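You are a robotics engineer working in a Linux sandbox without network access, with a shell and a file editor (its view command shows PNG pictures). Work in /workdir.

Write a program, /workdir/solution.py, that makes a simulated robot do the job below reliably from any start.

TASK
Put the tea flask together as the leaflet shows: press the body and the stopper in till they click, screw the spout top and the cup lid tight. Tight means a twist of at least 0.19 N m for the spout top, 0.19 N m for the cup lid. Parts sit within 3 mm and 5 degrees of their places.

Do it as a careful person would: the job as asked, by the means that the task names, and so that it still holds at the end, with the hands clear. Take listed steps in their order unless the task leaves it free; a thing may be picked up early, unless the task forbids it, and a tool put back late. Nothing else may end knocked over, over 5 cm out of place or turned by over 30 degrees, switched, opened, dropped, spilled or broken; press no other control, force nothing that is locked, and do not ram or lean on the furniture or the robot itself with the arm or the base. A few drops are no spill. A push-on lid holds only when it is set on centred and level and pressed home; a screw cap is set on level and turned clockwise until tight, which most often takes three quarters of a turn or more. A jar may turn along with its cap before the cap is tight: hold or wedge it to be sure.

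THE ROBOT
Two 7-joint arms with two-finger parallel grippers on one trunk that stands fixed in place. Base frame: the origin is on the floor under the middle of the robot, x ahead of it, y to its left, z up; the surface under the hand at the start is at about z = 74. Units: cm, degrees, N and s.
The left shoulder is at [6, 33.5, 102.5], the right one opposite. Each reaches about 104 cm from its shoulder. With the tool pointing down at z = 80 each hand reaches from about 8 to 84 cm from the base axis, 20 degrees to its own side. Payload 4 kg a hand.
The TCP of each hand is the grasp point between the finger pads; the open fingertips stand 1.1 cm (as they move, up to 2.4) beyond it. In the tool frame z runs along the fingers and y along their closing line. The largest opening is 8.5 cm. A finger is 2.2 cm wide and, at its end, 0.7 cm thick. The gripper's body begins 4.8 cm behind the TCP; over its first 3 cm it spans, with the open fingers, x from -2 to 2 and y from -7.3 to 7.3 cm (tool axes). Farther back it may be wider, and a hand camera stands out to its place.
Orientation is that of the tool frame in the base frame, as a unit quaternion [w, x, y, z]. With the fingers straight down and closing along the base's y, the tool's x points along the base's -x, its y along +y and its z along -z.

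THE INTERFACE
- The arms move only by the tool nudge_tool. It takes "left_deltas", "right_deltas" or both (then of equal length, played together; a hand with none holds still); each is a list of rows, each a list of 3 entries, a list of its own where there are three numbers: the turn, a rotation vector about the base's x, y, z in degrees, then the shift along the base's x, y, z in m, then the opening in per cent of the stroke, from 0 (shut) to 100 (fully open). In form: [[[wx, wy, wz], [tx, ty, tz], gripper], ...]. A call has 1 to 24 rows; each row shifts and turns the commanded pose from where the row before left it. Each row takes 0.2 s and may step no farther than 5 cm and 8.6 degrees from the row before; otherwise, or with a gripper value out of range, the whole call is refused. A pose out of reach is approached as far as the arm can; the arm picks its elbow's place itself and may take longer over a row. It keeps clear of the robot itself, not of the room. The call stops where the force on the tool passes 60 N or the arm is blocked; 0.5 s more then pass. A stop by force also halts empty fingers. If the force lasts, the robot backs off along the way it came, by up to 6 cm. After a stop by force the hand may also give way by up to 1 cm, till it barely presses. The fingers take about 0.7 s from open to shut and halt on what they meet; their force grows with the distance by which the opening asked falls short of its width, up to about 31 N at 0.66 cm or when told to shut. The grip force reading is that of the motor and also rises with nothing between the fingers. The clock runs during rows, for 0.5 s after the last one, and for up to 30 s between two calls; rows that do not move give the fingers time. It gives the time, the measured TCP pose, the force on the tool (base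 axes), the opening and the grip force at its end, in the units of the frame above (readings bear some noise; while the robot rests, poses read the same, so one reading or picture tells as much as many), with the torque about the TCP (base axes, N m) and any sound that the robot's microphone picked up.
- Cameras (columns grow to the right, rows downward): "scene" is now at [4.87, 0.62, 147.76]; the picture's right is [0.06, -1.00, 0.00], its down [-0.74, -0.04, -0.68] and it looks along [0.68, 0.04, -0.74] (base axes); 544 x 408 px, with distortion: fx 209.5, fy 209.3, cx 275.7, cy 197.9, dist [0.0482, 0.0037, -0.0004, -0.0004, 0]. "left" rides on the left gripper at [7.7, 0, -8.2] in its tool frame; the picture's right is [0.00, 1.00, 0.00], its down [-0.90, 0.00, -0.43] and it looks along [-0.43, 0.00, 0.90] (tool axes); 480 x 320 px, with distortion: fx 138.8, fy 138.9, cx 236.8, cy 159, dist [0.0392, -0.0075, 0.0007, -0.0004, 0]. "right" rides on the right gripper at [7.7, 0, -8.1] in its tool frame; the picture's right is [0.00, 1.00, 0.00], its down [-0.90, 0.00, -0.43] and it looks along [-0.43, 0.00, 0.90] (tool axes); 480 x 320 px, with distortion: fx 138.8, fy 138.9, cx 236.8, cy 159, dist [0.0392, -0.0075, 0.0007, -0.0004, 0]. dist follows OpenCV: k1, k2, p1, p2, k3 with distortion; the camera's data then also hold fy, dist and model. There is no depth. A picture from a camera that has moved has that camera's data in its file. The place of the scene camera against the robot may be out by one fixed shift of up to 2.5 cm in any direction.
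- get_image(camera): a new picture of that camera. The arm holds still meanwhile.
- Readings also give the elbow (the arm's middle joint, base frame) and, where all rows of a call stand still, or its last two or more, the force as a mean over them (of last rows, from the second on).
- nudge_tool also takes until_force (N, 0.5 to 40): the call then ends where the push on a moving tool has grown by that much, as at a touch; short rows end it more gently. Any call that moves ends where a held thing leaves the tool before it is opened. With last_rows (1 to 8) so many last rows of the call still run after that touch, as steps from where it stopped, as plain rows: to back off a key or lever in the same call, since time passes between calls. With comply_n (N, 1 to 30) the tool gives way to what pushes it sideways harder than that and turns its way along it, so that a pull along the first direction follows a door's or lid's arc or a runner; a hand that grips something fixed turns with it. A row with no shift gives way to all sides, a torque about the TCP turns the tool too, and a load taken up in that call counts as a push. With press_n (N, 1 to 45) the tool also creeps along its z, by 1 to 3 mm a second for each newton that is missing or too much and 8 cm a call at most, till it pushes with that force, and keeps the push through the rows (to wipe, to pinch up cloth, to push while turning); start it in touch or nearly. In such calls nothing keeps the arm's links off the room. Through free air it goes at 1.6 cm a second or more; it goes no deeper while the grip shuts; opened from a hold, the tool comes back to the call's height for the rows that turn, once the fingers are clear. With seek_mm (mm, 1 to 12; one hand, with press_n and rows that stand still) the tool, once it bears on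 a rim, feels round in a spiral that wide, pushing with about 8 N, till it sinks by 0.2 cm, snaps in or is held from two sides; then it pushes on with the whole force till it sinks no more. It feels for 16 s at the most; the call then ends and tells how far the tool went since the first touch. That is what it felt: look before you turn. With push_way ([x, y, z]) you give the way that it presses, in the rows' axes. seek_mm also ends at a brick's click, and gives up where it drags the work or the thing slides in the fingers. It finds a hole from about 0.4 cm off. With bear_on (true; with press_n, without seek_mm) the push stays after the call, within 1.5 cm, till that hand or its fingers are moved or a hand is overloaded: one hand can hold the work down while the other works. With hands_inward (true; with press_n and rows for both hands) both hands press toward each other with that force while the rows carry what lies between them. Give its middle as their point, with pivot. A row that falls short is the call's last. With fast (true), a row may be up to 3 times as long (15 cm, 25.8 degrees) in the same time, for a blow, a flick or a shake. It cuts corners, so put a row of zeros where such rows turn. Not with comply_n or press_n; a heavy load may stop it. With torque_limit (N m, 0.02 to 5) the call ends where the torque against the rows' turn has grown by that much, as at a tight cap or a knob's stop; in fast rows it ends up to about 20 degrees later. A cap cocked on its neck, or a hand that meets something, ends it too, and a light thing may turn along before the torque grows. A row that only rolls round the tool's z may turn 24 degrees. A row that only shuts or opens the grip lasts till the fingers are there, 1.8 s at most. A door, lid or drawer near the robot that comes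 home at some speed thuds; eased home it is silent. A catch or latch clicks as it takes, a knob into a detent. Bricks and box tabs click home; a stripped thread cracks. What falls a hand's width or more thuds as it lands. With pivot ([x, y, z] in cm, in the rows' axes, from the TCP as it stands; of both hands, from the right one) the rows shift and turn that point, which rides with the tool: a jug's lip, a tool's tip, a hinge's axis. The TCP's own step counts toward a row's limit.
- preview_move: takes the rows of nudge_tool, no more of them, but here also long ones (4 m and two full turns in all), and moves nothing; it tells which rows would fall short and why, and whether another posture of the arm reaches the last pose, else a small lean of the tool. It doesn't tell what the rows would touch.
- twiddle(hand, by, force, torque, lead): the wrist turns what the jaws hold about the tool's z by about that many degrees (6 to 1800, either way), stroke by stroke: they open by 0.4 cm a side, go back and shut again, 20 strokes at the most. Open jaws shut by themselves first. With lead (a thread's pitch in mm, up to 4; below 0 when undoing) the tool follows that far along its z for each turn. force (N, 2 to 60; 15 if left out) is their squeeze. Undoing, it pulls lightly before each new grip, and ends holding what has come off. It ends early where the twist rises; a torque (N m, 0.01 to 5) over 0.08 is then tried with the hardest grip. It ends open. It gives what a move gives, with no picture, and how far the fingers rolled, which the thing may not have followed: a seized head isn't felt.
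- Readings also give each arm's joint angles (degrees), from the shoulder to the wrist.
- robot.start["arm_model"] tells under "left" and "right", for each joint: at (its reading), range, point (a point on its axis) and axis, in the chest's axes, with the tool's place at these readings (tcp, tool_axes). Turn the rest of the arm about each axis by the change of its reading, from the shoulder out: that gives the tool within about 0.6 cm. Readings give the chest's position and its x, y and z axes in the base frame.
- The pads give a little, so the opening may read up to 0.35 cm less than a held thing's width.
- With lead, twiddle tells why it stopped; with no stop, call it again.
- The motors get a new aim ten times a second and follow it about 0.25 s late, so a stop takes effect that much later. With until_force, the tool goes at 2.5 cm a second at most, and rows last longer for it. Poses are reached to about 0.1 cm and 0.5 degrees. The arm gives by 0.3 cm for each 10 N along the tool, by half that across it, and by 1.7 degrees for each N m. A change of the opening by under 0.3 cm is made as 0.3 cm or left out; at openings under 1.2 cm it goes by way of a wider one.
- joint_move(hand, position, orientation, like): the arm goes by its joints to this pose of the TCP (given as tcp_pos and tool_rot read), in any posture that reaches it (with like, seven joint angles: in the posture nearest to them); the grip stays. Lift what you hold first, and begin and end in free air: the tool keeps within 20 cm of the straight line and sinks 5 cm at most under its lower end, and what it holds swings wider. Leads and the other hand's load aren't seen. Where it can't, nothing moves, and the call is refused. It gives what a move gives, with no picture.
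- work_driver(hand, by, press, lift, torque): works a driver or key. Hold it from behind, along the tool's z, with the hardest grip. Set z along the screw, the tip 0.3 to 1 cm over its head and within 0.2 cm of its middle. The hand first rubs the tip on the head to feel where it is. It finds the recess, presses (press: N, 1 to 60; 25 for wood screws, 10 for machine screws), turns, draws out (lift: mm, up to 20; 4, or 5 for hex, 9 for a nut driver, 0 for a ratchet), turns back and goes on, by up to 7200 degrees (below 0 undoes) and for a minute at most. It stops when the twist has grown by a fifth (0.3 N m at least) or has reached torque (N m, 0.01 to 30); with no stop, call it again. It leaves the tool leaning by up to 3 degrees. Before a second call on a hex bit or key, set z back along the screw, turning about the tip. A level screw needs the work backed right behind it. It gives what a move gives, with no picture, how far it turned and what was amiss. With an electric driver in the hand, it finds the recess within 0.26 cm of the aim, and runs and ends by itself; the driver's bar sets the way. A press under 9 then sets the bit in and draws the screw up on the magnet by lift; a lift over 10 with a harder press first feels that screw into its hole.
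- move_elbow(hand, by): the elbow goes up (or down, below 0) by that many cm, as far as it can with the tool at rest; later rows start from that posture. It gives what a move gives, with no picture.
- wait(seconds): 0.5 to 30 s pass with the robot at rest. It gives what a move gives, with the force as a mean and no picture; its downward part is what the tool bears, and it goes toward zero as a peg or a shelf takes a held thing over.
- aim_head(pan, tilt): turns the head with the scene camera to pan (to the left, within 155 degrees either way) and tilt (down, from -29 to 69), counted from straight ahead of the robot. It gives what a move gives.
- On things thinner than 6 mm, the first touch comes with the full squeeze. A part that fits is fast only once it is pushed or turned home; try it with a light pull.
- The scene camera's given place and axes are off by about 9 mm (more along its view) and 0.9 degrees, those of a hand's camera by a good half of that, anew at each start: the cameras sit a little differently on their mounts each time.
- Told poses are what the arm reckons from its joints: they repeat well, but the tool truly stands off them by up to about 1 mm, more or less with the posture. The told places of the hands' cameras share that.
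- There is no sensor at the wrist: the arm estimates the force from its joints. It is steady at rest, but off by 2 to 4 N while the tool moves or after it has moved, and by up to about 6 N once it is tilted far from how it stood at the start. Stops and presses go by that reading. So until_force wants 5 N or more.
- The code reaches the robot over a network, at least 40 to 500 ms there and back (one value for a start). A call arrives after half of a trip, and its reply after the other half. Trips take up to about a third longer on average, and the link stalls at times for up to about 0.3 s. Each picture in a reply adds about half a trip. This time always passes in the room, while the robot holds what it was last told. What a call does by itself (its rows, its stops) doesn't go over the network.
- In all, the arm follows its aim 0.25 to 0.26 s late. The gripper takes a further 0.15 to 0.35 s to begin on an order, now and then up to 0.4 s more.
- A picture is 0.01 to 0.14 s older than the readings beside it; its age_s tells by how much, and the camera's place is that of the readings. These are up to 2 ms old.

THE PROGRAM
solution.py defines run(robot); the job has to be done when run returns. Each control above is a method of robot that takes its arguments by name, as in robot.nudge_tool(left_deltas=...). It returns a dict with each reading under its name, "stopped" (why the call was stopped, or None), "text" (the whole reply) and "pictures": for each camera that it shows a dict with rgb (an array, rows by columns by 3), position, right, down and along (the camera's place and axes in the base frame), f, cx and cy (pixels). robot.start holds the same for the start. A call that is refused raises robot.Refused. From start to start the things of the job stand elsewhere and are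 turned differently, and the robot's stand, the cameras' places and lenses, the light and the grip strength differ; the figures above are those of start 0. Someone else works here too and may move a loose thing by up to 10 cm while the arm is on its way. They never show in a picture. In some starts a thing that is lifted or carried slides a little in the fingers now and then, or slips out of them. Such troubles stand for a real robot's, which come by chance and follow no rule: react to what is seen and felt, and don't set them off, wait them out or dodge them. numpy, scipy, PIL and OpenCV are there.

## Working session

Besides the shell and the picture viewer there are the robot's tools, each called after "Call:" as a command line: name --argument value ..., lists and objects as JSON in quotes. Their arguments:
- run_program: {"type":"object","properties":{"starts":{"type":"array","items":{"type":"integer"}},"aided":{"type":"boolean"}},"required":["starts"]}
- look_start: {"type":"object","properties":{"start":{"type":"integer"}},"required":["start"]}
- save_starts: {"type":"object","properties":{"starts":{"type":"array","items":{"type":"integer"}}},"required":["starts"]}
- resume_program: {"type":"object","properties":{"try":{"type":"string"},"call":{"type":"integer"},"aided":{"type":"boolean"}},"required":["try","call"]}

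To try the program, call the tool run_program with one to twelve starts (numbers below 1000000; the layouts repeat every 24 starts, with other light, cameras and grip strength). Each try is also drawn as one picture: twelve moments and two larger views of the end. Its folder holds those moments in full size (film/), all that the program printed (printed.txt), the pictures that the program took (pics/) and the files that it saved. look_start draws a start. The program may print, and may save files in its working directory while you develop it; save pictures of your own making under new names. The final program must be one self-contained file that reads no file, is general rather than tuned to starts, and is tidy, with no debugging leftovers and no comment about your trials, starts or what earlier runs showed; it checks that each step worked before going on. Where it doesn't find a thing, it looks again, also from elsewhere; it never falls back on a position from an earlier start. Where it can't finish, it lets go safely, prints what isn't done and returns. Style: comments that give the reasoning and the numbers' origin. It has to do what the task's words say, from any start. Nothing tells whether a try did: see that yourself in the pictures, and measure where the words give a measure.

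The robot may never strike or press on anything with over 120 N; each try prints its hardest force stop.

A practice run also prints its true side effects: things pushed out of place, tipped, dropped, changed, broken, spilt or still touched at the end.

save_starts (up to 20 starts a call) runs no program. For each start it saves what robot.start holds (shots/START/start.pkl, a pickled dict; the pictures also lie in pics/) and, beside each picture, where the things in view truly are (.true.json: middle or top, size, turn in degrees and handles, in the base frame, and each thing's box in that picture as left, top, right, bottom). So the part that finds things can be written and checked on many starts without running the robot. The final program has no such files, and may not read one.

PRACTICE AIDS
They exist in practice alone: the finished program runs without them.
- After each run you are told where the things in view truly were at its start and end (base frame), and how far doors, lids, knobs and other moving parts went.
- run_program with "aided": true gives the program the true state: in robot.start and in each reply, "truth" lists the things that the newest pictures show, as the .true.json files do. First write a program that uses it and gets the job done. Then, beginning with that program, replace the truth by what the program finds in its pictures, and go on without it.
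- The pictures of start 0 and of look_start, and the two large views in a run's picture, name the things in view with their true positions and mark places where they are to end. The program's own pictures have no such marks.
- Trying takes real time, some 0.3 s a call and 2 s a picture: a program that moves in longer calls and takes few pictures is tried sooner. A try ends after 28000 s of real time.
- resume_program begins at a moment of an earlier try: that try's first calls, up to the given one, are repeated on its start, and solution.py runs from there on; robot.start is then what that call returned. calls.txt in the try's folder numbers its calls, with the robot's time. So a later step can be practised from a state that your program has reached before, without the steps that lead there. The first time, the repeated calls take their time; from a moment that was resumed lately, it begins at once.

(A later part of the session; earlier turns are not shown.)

```bash
cd /workdir; ls; ls runs | tail -30; wc -l src/*; cat src/60_job*
```

```text
dev
pics
runs
shots
solution.py
src
start0
tmp
024_start35
024_start36
024_start40
024_start44
024_start45
024_start47
025_start26
025_start28
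025_start29
025_start34
025_start37
025_start38
025_start39
025_start41
025_start42
025_start43
025_start46
025_start55
026_start1008
026_start1009
026_start1010
026_start1011
026_start1012
026_start1013
026_start1014
026_start1015
026_start1016
026_start1017
026_start1018
026_start1019
  114 src/10_head.py
  217 src/20_parts.py
  408 src/30_vision.py
  175 src/40_arms.py
  275 src/50_plan.py
  673 src/60_job.py
 1862 total
# ---------------------------------------------------------------------------------------------
# Keeping track of the parts
# ---------------------------------------------------------------------------------------------

FOUND = 0.45              # a part that is there scores over a half, clutter and shadows under 0.4
FAR = 5.0                 # the doubt about a place that only the scene camera has given
FAINT = 0.32              # enough where it is expected: bare steel may mirror the table
# The right hand turns over between these two poses, high above everything. With them go joint
# angles that have the elbow up; the last are those at home.
HIGH_DOWN, DOWN_POSTURE = Pose(np.array([50.0, -39.0, 108.0]), pointing(0)), [-9, 20, 0, 77, 0, 83, 8]
HIGH_LEVEL, LEVEL_POSTURE = level_pose(HOME, 20, 34), [-40, 40, -11, 107, 121, -100, -32]
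HOME_POSTURE = [-9, 18, 0, 124, 0, 68, 9]


class Watcher:
    """Moves the cameras about and keeps the bench up to date."""

    def __init__(self, robot):
        self.robot = robot
        self.left, self.right = Hand(robot, "left"), Hand(robot, "right")
        self.bench = Bench(self.left, self.right)
        self.mounts = {"left": Mount(0.7, 5.0), "right": Mount(0.7, 5.0), "scene": Mount(2.0, 0.2)}
        self.doubt = {}               # how far each known place may be off
        self.stay = {}                # a new token for a part each time it has been moved
        self.lost = {}                # where the missing parts were last seen, or None
        self.surveyed = False

    def take(self, camera):
        shot = self.robot.get_image(camera=camera)["pictures"][camera]
        picture = Picture(camera, shot, [box for hand in (self.left, self.right)
                                         for box in hand.boxes(hand.side == camera)])
        return self.prepared(picture)

    def prepared(self, picture):
        self.mounts[picture.camera].correct(picture)
        picture.survey_table(self.bench.leaflet, 1.0 if picture.camera == "scene" else 0.3)
        return picture

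    def record(self, part, pose, doubt):
        """Enters a part at a new place."""
        self.lost.pop(part, None)
        self.bench.poses[part], self.doubt[part], self.stay[part] = pose, doubt, object()

    def lose(self, part, spot):
        self.bench.poses.pop(part, None)
        self.lost[part] = spot

    def sure(self, but):
        """The other parts whose places are known well enough to tell what they hide."""
        return [(part, pose) for part, pose in self.bench.others(but) if self.doubt[part] < 1.5]

    # Moving about

    def travel(self, hand, goal, also=()):
        obstacles = np.array([*self.bench.obstacles(hand), *also])
        way = self.bench.way(hand, hand.pose, goal, hand.load, obstacles)
        if way is None:
            raise Mishap(f"the {hand.side} hand has no way to its goal")
        hand.move(*way, step=3.6)

    def park(self, hand):
        """Takes a hand home, and brings its elbow back up if that has swung aside."""
        if hand is self.right and self.bench.station:
            self.leave_station()
        if np.linalg.norm(hand.pose.p - hand.home.p) > 2:
            self.travel(hand, hand.home)
        if hand.swivel > 30:
            hand.swing(hand.home, HOME_POSTURE)

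    def make_room(self, hand):
        """Only one hand at a time works over the table."""
        if hand is self.right:
            self.park(self.left)
        elif not self.bench.station:
            self.park(self.right)
        if hand.swivel > 80:
            self.park(hand)

    def back_off(self):
        """The right hand lets go of the flask, draws back and rises."""
        right = self.right
        self.park(self.left)
        if self.bench.station == "holding":
            right.open()
            self.bench.station = "watching"
            right.move(right.pose.shifted(-WATCH_FROM * EY), step=1.5)
        right.move(right.pose.shifted(max(0, 94 - right.pose.p[2]) * UP), HIGH_LEVEL, step=3.0)

    def leave_station(self):
        self.back_off()
        self.right.swing(HIGH_DOWN, DOWN_POSTURE)
        self.bench.station = None

    def free_hands(self):
        return (self.left,) if self.bench.station else (self.left, self.right)

    def visit(self, spot, distance):
        """Brings the nearest free hand's camera to a spot. Returns that hand, or None if none can."""
        for hand in sorted(self.free_hands(), key=lambda hand: flat(spot - hand.shoulder)):
            for extra in (0, 4, 8):
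                view = self.bench.view(hand, spot, distance + extra)
                if view:
                    self.make_room(hand)
                    self.travel(hand, view)
                    return hand
        return None

    # Looking

    def locate(self, picture, part):
        """A sighting of a part at or near its known place, or None."""
        pose, doubt, others = self.bench.poses[part], self.doubt[part], self.sure(part)
        distance = np.linalg.norm(pose.p - picture.pose.p)
        picture.exclude([other for other in others if np.linalg.norm(other[1].p - picture.pose.p) < distance])
        best = examine(picture, part, pose, others=others)
        if best.score < 0.55 or doubt > 1:
            tilt = min(part.tilts, key=lambda tilt: abs(tilt - pose.tilt))
            area = square(pose.world(part.middle), doubt + 1.5)
            rivals = likeliest(picture, part, [tilt], area, others, yaw=bearing(pose.R[:, 0]))
            best = max([best] + rivals, key=lambda sighting: sighting.score)
        expected = doubt < FAR and flat(best.fit.pose.p - pose.p) < 0.8
        return best if best.score > (FAINT if expected else FOUND) else None

    def look(self, hand, target=None):
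        """Checks and refines the places of the parts that a hand's camera sees well. A part that
        should plainly be there and isn't counts as lost. Tells whether the target was found."""
        picture, mount, poses = self.take(hand.side), self.mounts[hand.side], self.bench.poses
        distance = {part: np.linalg.norm(pose.world(part.middle) - picture.pose.p)
                    for part, pose in poses.items()}
        for part in sorted(poses, key=distance.get):
            pose, others = poses[part], self.sure(part)
            plain = (part in PARTS and distance[part] < min(32, 1.6 * (picture.pose.p[2] - TABLE))
                     and picture.inside(picture.project(pose.world(part.middle)), 25)
                     and visible_edges(picture, part, pose, others)[4] > 0.8)
            if not plain and part is not target:
                continue
            sighting = self.locate(picture, part)
            if sighting is None:
                if part is target or (self.doubt[part] < 1 and distance[part] < 24):
                    self.lose(part, pose.world(part.middle))
                continue
            # An error of a pixel grows with the distance, and again as the view gets more slanted.
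            seen, doubt = sighting.fit.pose, 0.6 * (distance[part] / 30) ** 2
            moved = flat(seen.world(part.middle) - pose.world(part.middle))
            if moved > max(self.doubt[part], 2.0 if len(mount.notes) < 12 else 1.0):
                self.record(part, seen, doubt)
            elif part is target or doubt < self.doubt[part]:
                poses[part], self.doubt[part] = seen, doubt
            if seen.tilt < 5 and len(mount.notes) < 60:
                mount.note(picture, part, seen, others, self.stay[part], seen)
        if len(mount.notes) > mount.solved:
            mount.solve()
        return target in poses

    def calibrate(self, hand):
        """Looks at one part from several sides and heights, which tells how the camera sits."""
        mount, poses = self.mounts[hand.side], self.bench.poses
        self.make_room(hand)
        for turned, distance, aside in ((0, 16, (0, 0)), (75, 10, (-1, 3)), (20, 15, (6, -7)),
                                        (-70, 8, (3, 2)), (-20, 7, (0, -1))):
            targets = [part for part in poses if poses[part].tilt < 5]
            targets.sort(key=lambda part: abs(flat(poses[part].p - hand.shoulder) - 52)
                         + 12 * (part in (BASKET, LID, RING)))       # these show the weakest edges
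            for part in targets:
                view = self.bench.view(hand, poses[part].world(part.middle), distance, turned, aside)
                if view:
                    self.travel(hand, view)
                    self.look(hand, part)
                    break
            if turned != -20:             # places are no better yet than the camera is known
                for part in poses:
                    self.doubt[part] = max(self.doubt[part], 1.4)
        if len(mount.notes) < 3:
            raise GiveUp(f"the {hand.side} camera shows none of the parts")

    def find_leaflet(self):
        """Returns a picture of the whole table, with the leaflet found in it."""
        for pan, tilt in ((0, 52), (0, 44), (14, 48), (-14, 48)):
            self.robot.aim_head(pan=pan, tilt=tilt)
            picture = self.take("scene")
            self.bench.leaflet = Leaflet.find(picture)
            if self.bench.leaflet:
                return self.prepared(picture)
        raise GiveUp("the leaflet isn't to be seen, so the arms can't keep clear of it")

    def survey(self):
        """Finds the leaflet and the parts, and learns how the three cameras sit."""
        bench = self.bench
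        for hand in (self.left, self.right):
            hand.swing(hand.home, HOME_POSTURE)
        scene, rough = self.find_leaflet(), {}
        # The plainest parts first, so that the grey ones can't be mistaken for them.
        for part in (BOOT, STOPPER, SLEEVE, SPOUT, RING, CUP, BODY, BASKET, LID):
            found = likeliest(scene, part, part.tilts[:1], ROOM, list(rough.items()), 6)
            if found and found[0].score > FOUND:
                rough[part] = found[0].fit.pose
                self.record(part, rough[part], FAR)
            else:
                self.lose(part, None)
        for hand in (self.right, self.left):
            self.calibrate(hand)
        for part in sorted(rough, key=lambda part: -rough[part].p[1]):
            if part in bench.poses and self.doubt[part] > 1:
                self.confirm(part)
        for part, pose in rough.items():
            if part in bench.poses and pose.tilt < 5 and flat(bench.poses[part].p - pose.p) < FAR:
                self.mounts["scene"].note(scene, part, pose, (), part, bench.poses[part])
        self.mounts["scene"].solve()
        bench.leaflet = Leaflet.find(self.prepared(scene)) or bench.leaflet
        self.surveyed = True

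    def confirm(self, part):
        """Has a hand's camera check a part's place from close by."""
        hand = self.visit(self.bench.poses[part].world(part.middle), 12 + part.height / 2)
        return hand is not None and self.look(hand, part)

    def search_near(self, part, spot):
        """Looks for a part, lying in any way, around a spot, and then closely at what might be it."""
        hand = self.visit(np.array([*spot[:2], TABLE]), 20)
        if hand is None:
            return False
        found = likeliest(self.take(hand.side), part, part.tilts, square(spot, 17), self.sure(part))
        for sighting in found[:2]:
            middle = sighting.fit.pose.world(part.middle)
            hand = sighting.score > 0.35 and self.visit(middle, 10 + part.height / 2)
            if hand:
                close = likeliest(self.take(hand.side), part, part.tilts, square(middle, 5), self.sure(part))
                if close and close[0].score > FOUND:
                    self.record(part, close[0].fit.pose, 0.3)
                    return True
        return False

    def search(self, part):
        """Finds a lost part: where it was last, then from the head, then spot by spot."""
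        if self.lost[part] is not None and self.search_near(part, self.lost[part]):
            return
        self.park(self.left)
        for hand in (self.left, self.right) if self.bench.station else (self.right,):
            self.park(hand)
            found = likeliest(self.take("scene"), part, part.tilts, ROOM, self.sure(part))
            for sighting in found[:2]:
                if sighting.score > 0.35 and self.search_near(part, sighting.fit.pose.world(part.middle)):
                    return
        if not any(self.search_near(part, spot) for spot in grid([38, 58, 78], [32, 12, -8, -28, -44])):
            raise GiveUp(f"the {part.name} can't be found")


# ---------------------------------------------------------------------------------------------
# The job
# ---------------------------------------------------------------------------------------------

TOUCH, BUMP = 6.0, 10.0   # N; the force reading wanders by up to 4 N in a move
PRESS = 35.0              # N; push fits take 30 N at the most
TIGHT = 0.4               # N m; twice what is asked, because the wrist's reading is rough


class Job(Watcher):
    """Handles the parts and builds the flask."""

    def __init__(self, robot):
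        super().__init__(robot)
        self.built = []               # the parts that are in their seats
        self.perched = None           # the next part's pose while it sits on the flask
        self.attempts = 0             # at mounting it
        self.moves = 0                # made in setting the parts out
        self.fast = set()             # the parts that have had their full press or twist

    # Picking up and setting down

    def grasp(self, hand, part, pose, tool, width):
        """Comes down on a part from straight above and grips it."""
        hand.aim = min(width + PLAY, STROKE)
        hand.move(tool.shifted((hand.pose.p[2] - tool.p[2]) * UP), rest=3)
        if hand.feel_down(hand.pose.p[2] - tool.p[2], 0.45, BUMP) > 0.4:
            raise Mishap(f"the fingers met something on the way to the {part.name}")
        if np.abs(hand.pose.p - tool.p).max() > 0.12:
            hand.settle(tool)
        if not hand.close(width):
            raise Mishap(f"the fingers didn't get hold of the {part.name}")
        hand.load = Load(part, centred(hand.pose.inverse() @ pose), width)

    def pick(self, part, grasp):
        """Takes a part from the table, after a last look from just above it: it may have been moved."""
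        _, hand, tool, width = grasp
        bench, poses = self.bench, self.bench.poses
< truncated lines 332-410 >
...  if hold and bench.station != "holding":
            picture, flask = self.take("right"), bench.flask
            fit = fit_edges(picture, flask, bench.poses[flask], (0.5, 0.1, 0.3), reach=6.0)
            self.check_flask(picture, fit)
            right.move(level_pose(fit.pose.p, 3), step=2.0)
            right.play([level_pose(fit.pose.p, 0)], 0.5, until_force=BUMP)
            right.settle(level_pose(fit.pose.p, 0))
            bench.station = "holding"
            if not right.close(2 * BODY.radius):
                self.back_off()
                self.lose(flask, bench.site)
                raise Mishap("the right hand didn't get hold of the flask")

    def check_flask(self, picture, fit):
        if likeness(picture, self.bench.flask, fit, ground=0) < FAINT:
            self.lose(self.bench.flask, self.bench.site)
            raise Mishap("the flask isn't where it was")

    def on_axis(self, height):
        """A part's pose on the flask's axis, with its underside that high over the table."""
        return Pose(np.array([*self.bench.poses[self.bench.flask].p[:2], TABLE + height]), np.eye(3))

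    def load_pose(self):
        return self.left.pose @ self.left.load.pose

    def holding_at(self, spot):
        """The left tool's pose that holds its load upright with its underside at a spot. The fingers
        close along y, so only the right camera need tell how the load sits in them."""
        load = self.left.load
        R = pointing(0, load.upright)
        if np.linalg.norm(turn_between(self.left.pose.R, R)) < 1.0:
            R = self.left.pose.R
        return Pose(spot - R @ load.pose.p, R)

    def sight_flask(self, part):
        """Measures the flask's axis with the left camera, which looks down past the held part."""
        bench, host, load = self.bench, JOINTS[part].host, self.left.load
        picture, flask = self.take("left"), bench.flask
        pose, held = bench.poses[flask], [(load.part, self.load_pose())]
        # A part that sits as it was gripped matches by 0.4 or more. One that has swung would hang lower.
        if max(fit_edges(picture, part, self.load_pose().shifted(-slid * UP), (0.3, 0.1, 0.3), (0, 4, 0),
                         reach=5.0).match for slid in (0, 0.5)) < 0.28:
            raise Mishap(f"the {part.name} has turned in the fingers")
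        fit = fit_edges(picture, flask, pose, (0.3, 0.3, 0.02), others=held, reach=5.0)
        if bench.station != "holding":
            self.check_flask(picture, fit)
        if host in (BASKET, SPOUT):               # these needn't be quite on the body's axis
            seat = JOINTS[host].seat * UP
            fit = fit_edges(picture, host, fit.pose.shifted(seat), (0.1, 0.1, 0.02), reach=2.0,
                            others=held + [(assembled([BODY, RING]), fit.pose)])
        bench.poses[flask] = Pose(np.array([*fit.pose.p[:2], TABLE]), np.eye(3))

    def side_picture(self, others=()):
        """A picture by the right camera, shifted so that it has the flask where the left hand has it."""
        picture, flask = self.take("right"), self.bench.flask
        pose = self.bench.poses[flask]
        fit = fit_edges(picture, flask, pose, (0.3, 0.15, 0.15), others=others, reach=6.0)
        picture.pose = picture.pose.shifted(pose.p - fit.pose.p)
        return picture

    def sight_load(self):
        """Measures with the right camera how the load has slid and tipped between the fingers.
        Tells whether it could."""
        left, flask = self.left, self.bench.flask
        part, expected = left.load.part, self.load_pose()
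        picture = self.side_picture([(part, expected)])
        fits = [fit_edges(picture, part, expected.shifted(dx * EX + dz * UP), (0.3, 0.1, 0.3), (0, 4, 0),
                          [(flask, self.bench.poses[flask])], 5.0)
                for dx, dz in ((0, 0), (0, -0.5), (0.4, 0), (-0.4, 0))]
        fit = max(fits, key=lambda fit: fit.match - 0.1 * np.linalg.norm(fit.pose.p - expected.p))
        clear = fit.match > 0.4 and fit.share > 0.3
        if clear:
            left.load = left.load._replace(pose=centred(left.pose.inverse() @ fit.pose))
        return clear or fit.match > 0.28

    def height(self):
        return self.load_pose().p[2] - TABLE

    def insert(self, part):
        """Lines the held part up over the flask and lowers it a little way into or onto its host.
        The fits have only 1 to 2 mm of play, so it is measured again just above the mouth."""
        left, joint, flask = self.left, JOINTS[part], self.bench.flask
        above, ready = flask.height + 1.3, joint.mouth + 0.35
        left.clicked = False
        self.travel(left, self.holding_at(self.on_axis(above).p - (part.radius + 3.2) * EX))
        self.sight_flask(part)
        left.move(self.holding_at(self.on_axis(above).p), step=2.0)
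        seen = self.sight_load()
        # x is measured against the flask itself, so where the part catches, y is tried on both sides.
        for offset in (0, 0.1, -0.1, 0.2, -0.2):
            left.settle(self.holding_at(self.on_axis(self.height()).p + offset * EY))
            if left.feel_down(self.height() - ready, 0.3, BUMP) > 0.4:
                raise Mishap(f"the {part.name} met the flask too soon")
            for _ in range(3):
                seen |= self.sight_load()
                if not seen:
                    raise Mishap(f"the {part.name} has turned in the fingers")
                before = left.pose.p
                left.settle(self.holding_at(self.on_axis(ready).p + offset * EY))
                if np.linalg.norm(left.pose.p - before) < 0.25:
                    break
            if left.feel_down(0.9, 0.08, TOUCH) < 0.3:
                return
            left.move(left.pose.shifted(0.7 * UP), step=0.5)
        raise Mishap(f"the {part.name} doesn't go in")

    def press_home(self, part):
        """Arm and pads give by 0.5 cm for each 10 N, so the press is aimed well past the seat."""
        for _ in range(2):
            if not self.left.clicked:
                self.left.feel_down(2.6, 0.14, PRESS)
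        if not self.left.clicked:
            raise Mishap(f"the {part.name} didn't click")
        self.fast.add(part)

    def screw_tight(self, part):
        """Lets a cap level itself on its thread, and turns it with a new grip on the flask's axis.
        The thread has two turns; the first call asks for two and a half."""
        tool, width = part.grip(self.on_axis(min(self.height(), JOINTS[part].stop)), pointing(0))
        self.left.open(width + 0.8)
        self.left.settle(tool)
        if not any("rose to the torque" in self.left.twist(900, TIGHT) for _ in range(3)):
            raise Mishap(f"the {part.name} doesn't get tight")
        self.fast.add(part)

    def withdraw(self, part):
        """Lets go and rises, slowly while the fingers are still beside the part."""
        left = self.left
        left.open(part.width(part.reach, np.inf) + 1.4)
        left.move(left.pose.shifted(1.5 * UP), step=0.6, rest=0)
        left.move(left.pose.shifted(7 * UP), step=2.0)

    def find_on_flask(self, part):
        """The part's pose if the right camera shows it on the flask, in its seat or higher up."""
        flask, joint = self.bench.flask, JOINTS[part]
        below = [(flask, self.bench.poses[flask])]
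        picture = self.side_picture([(part, self.on_axis(joint.seat))])
        best = (0.4, None)                # it scores about 0.5 or more if there, and 0.3 or less if not
        for height in np.arange(joint.seat, joint.mouth + 0.5, 0.4):
            fit = fit_edges(picture, part, self.on_axis(height), (0.15, 0.08, 0.25), (0, 3, 0), below)
            score = likeness(picture, part, fit, ground=0) - 0.03 * (height > joint.seat)
            if score > best[0]:
                best = (score, fit.pose)
        return best[1]

    def is_seated(self, part, pose):
        """The task allows 3 mm and 5 degrees."""
        off = pose.p - self.on_axis(JOINTS[part].seat).p
        return (pose.tilt < 4 and np.hypot(off[0], off[2]) < 0.27
                and (part in self.fast or part not in PRESSED + SCREWED))

    def search(self, part):
        """A part that went missing over the flask may well be on it."""
        spot, flask = self.lost[part], self.bench.poses.get(self.bench.flask)
        if (self.bench.station and flask is not None and part is PARTS[len(self.built)]
                and spot is not None and flat(spot - flask.p) < 9):
            self.perched = self.find_on_flask(part)
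            if self.perched:
                del self.lost[part]
                return
        super().search(part)

    def mount(self, part):
        """Brings a part to the flask, or takes it where it sits on it, and makes it fast."""
        bench, left = self.bench, self.left
        pose, self.perched = self.perched, None
        try:
            self.take_station(hold=part not in (BODY, SLEEVE))
            if pose is None:
                grasps = bench.grasps(left, part, bench.poses[part], [0])
                if not grasps:
                    raise Mishap(f"the {part.name} is hemmed in")
                self.pick(part, grasps[0])
                self.insert(part)
            else:
                self.regrip(part, pose)
            left.feel_down(max(0, self.height() - JOINTS[part].stop) + 0.1, 0.2, TOUCH)
            if part in PRESSED:
                self.press_home(part)
            if part in SCREWED:
                self.screw_tight(part)
            self.withdraw(part)
        finally:
            if part not in bench.poses and part not in self.lost and left.load is None:
                self.lose(part, bench.site)

    def regrip(self, part, pose):
        """Grips a part that sits on the flask. One that is cocked or still on the rim is set on anew,
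        and so is a cap that got tight short of its seat: that has crossed its thread."""
        left, joint = self.left, JOINTS[part]
        height = pose.p[2] - TABLE if part in SCREWED else max(pose.p[2] - TABLE, joint.stop)
        tool, width = part.grip(Pose(np.array([*pose.p[:2], TABLE + height]), np.eye(3)), pointing(0))
        left.aim = STROKE
        self.travel(left, tool.shifted((part.height - part.reach + 2) * UP), part.footprints(pose))
        self.grasp(left, part, pose, tool, width)
        crossed = part in SCREWED and part in self.fast
        self.fast.discard(part)
        if crossed and "come off" not in left.twist(-1100, 3 * TIGHT):
            left.open(width + PLAY)
            raise Mishap(f"the {part.name} doesn't come off")
        if crossed or pose.tilt > 4 or height > joint.mouth - 0.3:
            left.move(left.pose.shifted((self.bench.flask.height + 1.3 - self.height()) * UP), step=0.5)
            self.insert(part)

    def add(self, part):
        """Counts a part as built in: from now on it and those before it are one thing."""
        bench = self.bench
        self.built.append(part)
        self.perched, self.attempts, self.left.clicked = None, 0, False
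        if part is not BOOT:
            pose = bench.poses.pop(bench.flask)
            bench.flask = assembled(self.built)
            self.record(bench.flask, pose, 0.2)
        print(f"the {part.name} is in place")

    def attempt(self, part):
        """One try at the next part. The boot only has to stand on the site."""
        self.attempts += 1
        if part is BOOT:
            self.add(part)
        elif self.attempts > 8:
            raise GiveUp(f"the {part.name} won't take its seat")
        else:
            self.mount(part)

    def recover(self):
        """Gets the hands empty and up after a mishap."""
        for hand in self.free_hands():
            if hand.load and not hand.holds(hand.load.width):
                self.lose(hand.load.part, hand.pose.p)
                hand.load = None
            if hand.load is None and hand.aim == 0:
                hand.open(hand.opening + PLAY)
            over_flask = flat(hand.pose.p - self.bench.site) < 9
            if hand.pose.p[2] < (100 if over_flask else 90):      # it may be around something
                hand.play([hand.pose.shifted((4 if hand.load else 8) * UP)], 1.0, until_force=2 * BUMP)
            if hand.load:
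                self.put_aside(hand)
            hand.aim = STROKE

    def put_aside(self, hand):
        """Sets down what a hand holds, upright if it can, wherever there is room."""
        part = hand.load.part
        spots = self.bench.free_spots(part, hand.pose.p) + self.bench.free_spots(part, hand.pose.p, True)
        for tilt in sorted(part.tilts):
            release = self.bench.carry(hand, hand.pose, hand.load, spots, tilt, lambda pose: True)
            if release:
                self.set_down(hand, *release)
                return
        raise GiveUp(f"there is no room to put the {part.name} down")

    def finish(self):
        """Takes the hands away, and sees from the head that the flask stands by itself."""
        self.park(self.left)
        if self.bench.station:
            self.back_off()
        else:
            self.park(self.right)
        picture, flask = self.take("scene"), self.bench.flask
        self.check_flask(picture, fit_edges(picture, flask, self.bench.poses[flask], (0.5, 0.5, 0.5)))

    def step(self):
        """Does what is next. Tells whether the job is done."""
        if not self.surveyed:
            self.survey()
        while self.lost:
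            self.search(next(iter(self.lost)))
        if self.perched:
            part = PARTS[len(self.built)]
            (self.add if self.is_seated(part, self.perched) else self.attempt)(part)
        elif self.set_out():
            pass
        elif len(self.built) < len(PARTS):
            self.attempt(PARTS[len(self.built)])
        else:
            self.finish()
            return True
        return False

    def work(self):
        """Goes on step by step till the job is done, and takes up the thread again after each mishap."""
        for mishaps in range(20):
            try:
                if mishaps:
                    self.recover()
                while not self.step():
                    pass
                return
            except Mishap as mishap:
                print(mishap)
        raise GiveUp("too much has gone wrong")

    def let_go(self):
        """Puts down what is held and takes the hands away, as far as that can still be done."""
        for action in (self.recover, lambda: self.park(self.left), lambda: self.park(self.right)):
            try:
                action()
            except (GiveUp, Mishap) as reason:
                print(reason)


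def run(robot):
    job = Job(robot)
    try:
        job.work()
        print("the flask is together")
    except GiveUp as reason:
        job.let_go()
        missing = ", ".join(part.name for part in PARTS[len(job.built):]) or "standing the flask up"
        print(f"stopped: {reason}; not done: {missing}")
```

```bash
cd /workdir; sed -n 325,415p src/60_job*; cat src/40_arms*
```

```text
            return False
        # First what is in the way; the body last, so that the hands needn't pass it standing.
        unready.sort(key=lambda part: (part is BODY and bench.clearance(
            bench.poses[part].world(part.hull), zone) > 1.5, part is bench.flask))
        stuck = [bench.poses[part].world(part.middle) for part in unready]
        crowding = [part for part, pose in bench.others(bench.flask)
                    if part not in unready and any(flat(pose.p - point) < 14 for point in stuck)]
        self.moves += 1
        if self.moves > 60:                   # several times what setting out takes
            raise GiveUp("the parts can't be set out")
        for part in unready if bench.station else unready + crowding:
            move = bench.next_move(part, self.free_hands(), stuck if part in crowding else ())
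            if move:
                grasp, release = move
                self.pick(part, grasp)
                self.set_down(grasp.hand, *release)
                return True
        if not bench.station:
            raise GiveUp(f"no hand can get at the {unready[0].name}")
        self.leave_station()
        return True

    # At the flask

    def take_station(self, hold):
        """Brings the right hand level beside the flask, and has it hold the body if asked."""
        bench, right = self.bench, self.right
        watch = level_pose(bench.site, WATCH_FROM)
        if bench.station is None:
            self.park(self.left)
            right.aim = STROKE
            self.travel(right, HIGH_DOWN)
            right.swing(HIGH_LEVEL, LEVEL_POSTURE)
            bench.station = "watching"
        if bench.station == "watching" and np.linalg.norm(right.pose.p - watch.p) > 1.5:
            self.back_off()
            right.move(watch.shifted(7 * UP), step=3.0)
            if right.feel_down(7, 0.5, BUMP) > 1:
                raise Mishap("something lies in the right hand's way")
        if hold and bench.station != "holding":
            picture, flask = self.take("right"), bench.flask
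            fit = fit_edges(picture, flask, bench.poses[flask], (0.5, 0.1, 0.3), reach=6.0)
            self.check_flask(picture, fit)
            right.move(level_pose(fit.pose.p, 3), step=2.0)
            right.play([level_pose(fit.pose.p, 0)], 0.5, until_force=BUMP)
            right.settle(level_pose(fit.pose.p, 0))
            bench.station = "holding"
            if not right.close(2 * BODY.radius):
                self.back_off()
                self.lose(flask, bench.site)
                raise Mishap("the right hand didn't get hold of the flask")

    def check_flask(self, picture, fit):
        if likeness(picture, self.bench.flask, fit, ground=0) < FAINT:
            self.lose(self.bench.flask, self.bench.site)
            raise Mishap("the flask isn't where it was")

    def on_axis(self, height):
        """A part's pose on the flask's axis, with its underside that high over the table."""
        return Pose(np.array([*self.bench.poses[self.bench.flask].p[:2], TABLE + height]), np.eye(3))

    def load_pose(self):
        return self.left.pose @ self.left.load.pose

    def holding_at(self, spot):
        """The left tool's pose that holds its load upright with its underside at a spot. The fingers
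        close along y, so only the right camera need tell how the load sits in them."""
        load = self.left.load
        R = pointing(0, load.upright)
        if np.linalg.norm(turn_between(self.left.pose.R, R)) < 1.0:
            R = self.left.pose.R
        return Pose(spot - R @ load.pose.p, R)

    def sight_flask(self, part):
        """Measures the flask's axis with the left camera, which looks down past the held part."""
        bench, host, load = self.bench, JOINTS[part].host, self.left.load
        picture, flask = self.take("left"), bench.flask
        pose, held = bench.poses[flask], [(load.part, self.load_pose())]
        # A part that sits as it was gripped matches by 0.4 or more. One that has swung would hang lower.
        if max(fit_edges(picture, part, self.load_pose().shifted(-slid * UP), (0.3, 0.1, 0.3), (0, 4, 0),
                         reach=5.0).match for slid in (0, 0.5)) < 0.28:
            raise Mishap(f"the {part.name} has turned in the fingers")
        fit = fit_edges(picture, flask, pose, (0.3, 0.3, 0.02), others=held, reach=5.0)
        if bench.station != "holding":
            self.check_flask(picture, fit)
        if host in (BASKET, SPOUT):               # these needn't be quite on the body's axis
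            seat = JOINTS[host].seat * UP
            fit = fit_edges(picture, host, fit.pose.shifted(seat), (0.1, 0.1, 0.02), reach=2.0,
                            others=held + [(assembled([BODY, RING]), fit.pose)])
        bench.poses[flask] = Pose(np.array([*fit.pose.p[:2], TABLE]), np.eye(3))

# ---------------------------------------------------------------------------------------------
# The arms
# ---------------------------------------------------------------------------------------------

UPPER_ARM, FOREARM, HAND = 42.1, 31.4, 30.95       # link lengths, from the robot's arm model
STROKE = 8.5


class Load(namedtuple("Load", "part pose width")):
    """A held part, its pose in the tool frame, and its width between the pads."""

    @property
    def upright(self):
        """The tool's pitch at which it stands upright."""
        x, _, z = self.pose.R[:, 2]
        return np.degrees(np.arctan2(x, -z))


def centred(pose):
    """A pose in the tool frame as the closed fingers leave it: its axis midway between them."""
    x, _, z = pose.R[:, 2]
    swing = np.degrees(np.cross(pose.R[:, 2], unit(np.array([x, 0, z]))))
    return Pose(pose.p * [1, 0, 1], turn(swing) @ pose.R)


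class Hand:
    """One arm: its readings, its moves, and what it can reach."""

    def __init__(self, robot, side):
        self.robot, self.side = robot, side
        self.sign = 1 if side == "left" else -1
        self.shoulder = np.array([6.0, 33.5 * self.sign, 102.5])
        # At home the fingers lean back, out of the head's view, while the upper arm still leans
        # forward: where that stands upright the shoulder may flip over.
        self.home = Pose(np.array([22.5, 39.0 * self.sign, 91.0]), pointing(0, -30))
        self.aim, self.load = STROKE, None
        self.clicked = False          # whether a push fit has been heard to snap in
        self.read(robot.start)

    def read(self, reply):
        w, x, y, z = reply[self.side + "_tool_rot"]
        self.pose = Pose(np.array(reply[self.side + "_tcp_pos"], float),
                         Rotation.from_quat([x, y, z, w]).as_matrix())
        self.opening = reply[self.side + "_grip_width"]
        self.elbow = np.array(reply[self.side + "_elbow"], float)
        angles = reply[self.side + "_joint angles"]
        self.swivel = abs(angles[2])                 # of the elbow, out of the upright
        self.roll = -self.sign * angles[6]           # anticlockwise, seen from above

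    def call(self, control, **arguments):
        try:
            reply = getattr(self.robot, control)(**arguments)
        except self.robot.Refused as refusal:
            raise Mishap(f"the {self.side} arm refused a move: {refusal}") from refusal
        self.read(reply)
        self.clicked |= any(line.startswith("heard") and "snap" in line for line in reply["text"].split("\n"))
        return reply

    def play(self, way, step=4.0, rest=1, **options):
        """Goes through these poses in rows of step cm at most. Returns the last reply.

        The rows start from the measured pose, so the resting rows at the end matter: without them
        the reading lags, and the next move overshoots by as much. The arm's aim moves in whole
        millimetres, and turns by no less than about half a degree."""
        rows, last, grip = [], self.pose, float(np.clip(100 * self.aim / STROKE, 0, 100))
        for pose in way:
            shift, swing = np.round(pose.p - last.p, 1), turn_between(last.R, pose.R)
            swing *= np.linalg.norm(swing) > 0.4
            count = int(max(np.linalg.norm(shift) / step, np.linalg.norm(swing) / 8.2)) + 1
            rows += count * [[(swing / count).tolist(), (shift / count / 100).tolist(), grip]]
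            last = Pose(last.p + shift, turn(swing) @ last.R)
        rows += rest * [[[0, 0, 0], [0, 0, 0], grip]]
        for first in range(0, len(rows), 24):
            reply = self.call("nudge_tool", **{self.side + "_deltas": rows[first:first + 24]}, **options)
            if reply["stopped"]:
                break
        if self.load and self.aim == 0 and not self.holds(self.load.width):
            raise Mishap(f"the {self.load.part.name} slipped out of the fingers")
        return reply

    def move(self, *way, **options):
        """A move that must reach its end."""
        stopped = self.play(way, **options)["stopped"]
        if stopped or np.linalg.norm(self.pose.p - way[-1].p) > 1.0:
            raise Mishap(f"the {self.side} arm fell short: {stopped}")

    def settle(self, goal):
        """Moves to a pose close by, as nearly as the arm can."""
        for _ in range(3):
            if (np.abs(self.pose.p - goal.p).max() < 0.065
                    and np.linalg.norm(turn_between(self.pose.R, goal.R)) < 0.7):
                break
            self.move(goal, step=2.0)

    def feel_down(self, depth, step, force):
        """Goes straight down that far, or till it is pushed back with a force. Returns what is left."""
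        goal = self.pose.shifted(-depth * UP)
        stopped = self.play([goal], step, until_force=force)["stopped"]
        short = self.pose.p[2] - goal.p[2]
        if short > 0.2 and not stopped:          # the arm has given way; its aim is still at the goal
            self.play([self.pose.shifted(short * UP)], step=0.6)
        return short

    def swing(self, goal, posture):
        """Goes to a pose by the joints, which can turn the wrist over as rows can't."""
        x, y, z, w = Rotation.from_matrix(goal.R).as_quat().tolist()
        self.call("joint_move", hand=self.side, position=goal.p.tolist(), orientation=[w, x, y, z],
                  like=posture)
        self.move(goal)

    def twist(self, by, torque):
        """Turns a cap along its thread of 3.5 mm pitch. Returns why that ended."""
        reply = self.call("twiddle", hand=self.side, by=by, force=25, torque=torque, lead=3.5 * np.sign(by))
        return reply["stopped"] or ""

    def open(self, opening=STROKE):
        self.aim = min(opening, STROKE)
        self.play([], rest=2)
        self.load = None

    def close(self, width):
        """Shuts the fingers with their whole force, and tells whether they hold something that wide."""
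        self.aim = 0
        self.play([], rest=2)
        return self.holds(width)

    def holds(self, width):
        return -0.45 < self.opening - width < 0.3        # the pads give by up to 0.35 cm

    def boxes(self, own_camera):
        """The arm as frames with boxes in them, without those that its own camera sits in or behind."""
        boxes = hand_boxes(np.clip(self.opening, 0, STROKE))
        if own_camera:
            return [(self.pose, boxes[:-4])]
        wrist = self.pose.p - HAND * self.pose.R[:, 2]
        x, y, z = unit(self.elbow - wrist)
        forearm = Pose(wrist, leaning(bearing([x, y]), np.degrees(np.arccos(z))))
        return [(self.pose, boxes), (forearm, np.array([[(-5, -5, -5), (5, 5, FOREARM + 5)]]))]

    def azimuth(self, spot):
        return bearing(spot - self.shoulder)

    def angles(self, tool):
        """A pose's yaw, pitch and lean, the yaw wound the way in which the wrist has to turn to it."""
        yaw, azimuth = bearing(tool.R[:, 1]) + 90, self.azimuth(tool.p)
        wound = self.roll / 2 if tool is self.pose else 0
        pitch = bearing(heading(yaw) @ tool.R[:, ::2])
        lean = -np.degrees(np.arcsin(np.clip(tool.R[2, 1], -1, 1)))
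        return np.array([azimuth + wound + wrap(yaw - azimuth - wound), pitch, lean])

    def strain(self, tool):
        """0 for a pose that is easy to hold with the elbow up, rising to infinity at the arm's limits.

        These are the stretched arm, the upright upper arm, the roll's end (175 degrees), the wrist's
        bend (117), and the straight wrist, where small moves make the elbow swing widely."""
        z = tool.R[:, 2]
        reach = tool.p - HAND * z - self.shoulder
        span = np.linalg.norm(reach)
        if not 27 < span < UPPER_ARM + FOREARM - 1.2:
            return np.inf
        way, along = reach / span, (FOREARM ** 2 - UPPER_ARM ** 2 + span ** 2) / (2 * span)
        upward = unit(UP - way[2] * way)
        forearm = along * way - np.sqrt(FOREARM ** 2 - along ** 2) * upward
        upper, forearm = reach - forearm, unit(forearm)
        hinge = unit(np.cross(forearm, z))
        bend, twist = np.degrees(np.arccos(np.clip([forearm @ z, hinge @ np.cross(upward, way)], -1, 1)))
        roll = np.degrees(np.arctan2(np.cross(tool.R[:, 1], hinge) @ z, -hinge @ tool.R[:, 1]))
        if not 10 < bend < 110 or abs(roll) > 152 or twist > 125 or upper[:2] @ unit(way[:2]) < 4:
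            return np.inf
        # The arm spares its wrist a far clockwise roll by swinging its elbow to the left: to the wall.
        if self.side == "left" and (upper[1] > 6 or roll > 80 + 35 * ramp(upper[1], -8, -20)):
            return np.inf
        return ramp(bend, 28, 10) + ramp(abs(roll), 60, 152) + ramp(twist, 60, 125) + ramp(span, 69, 73)
```

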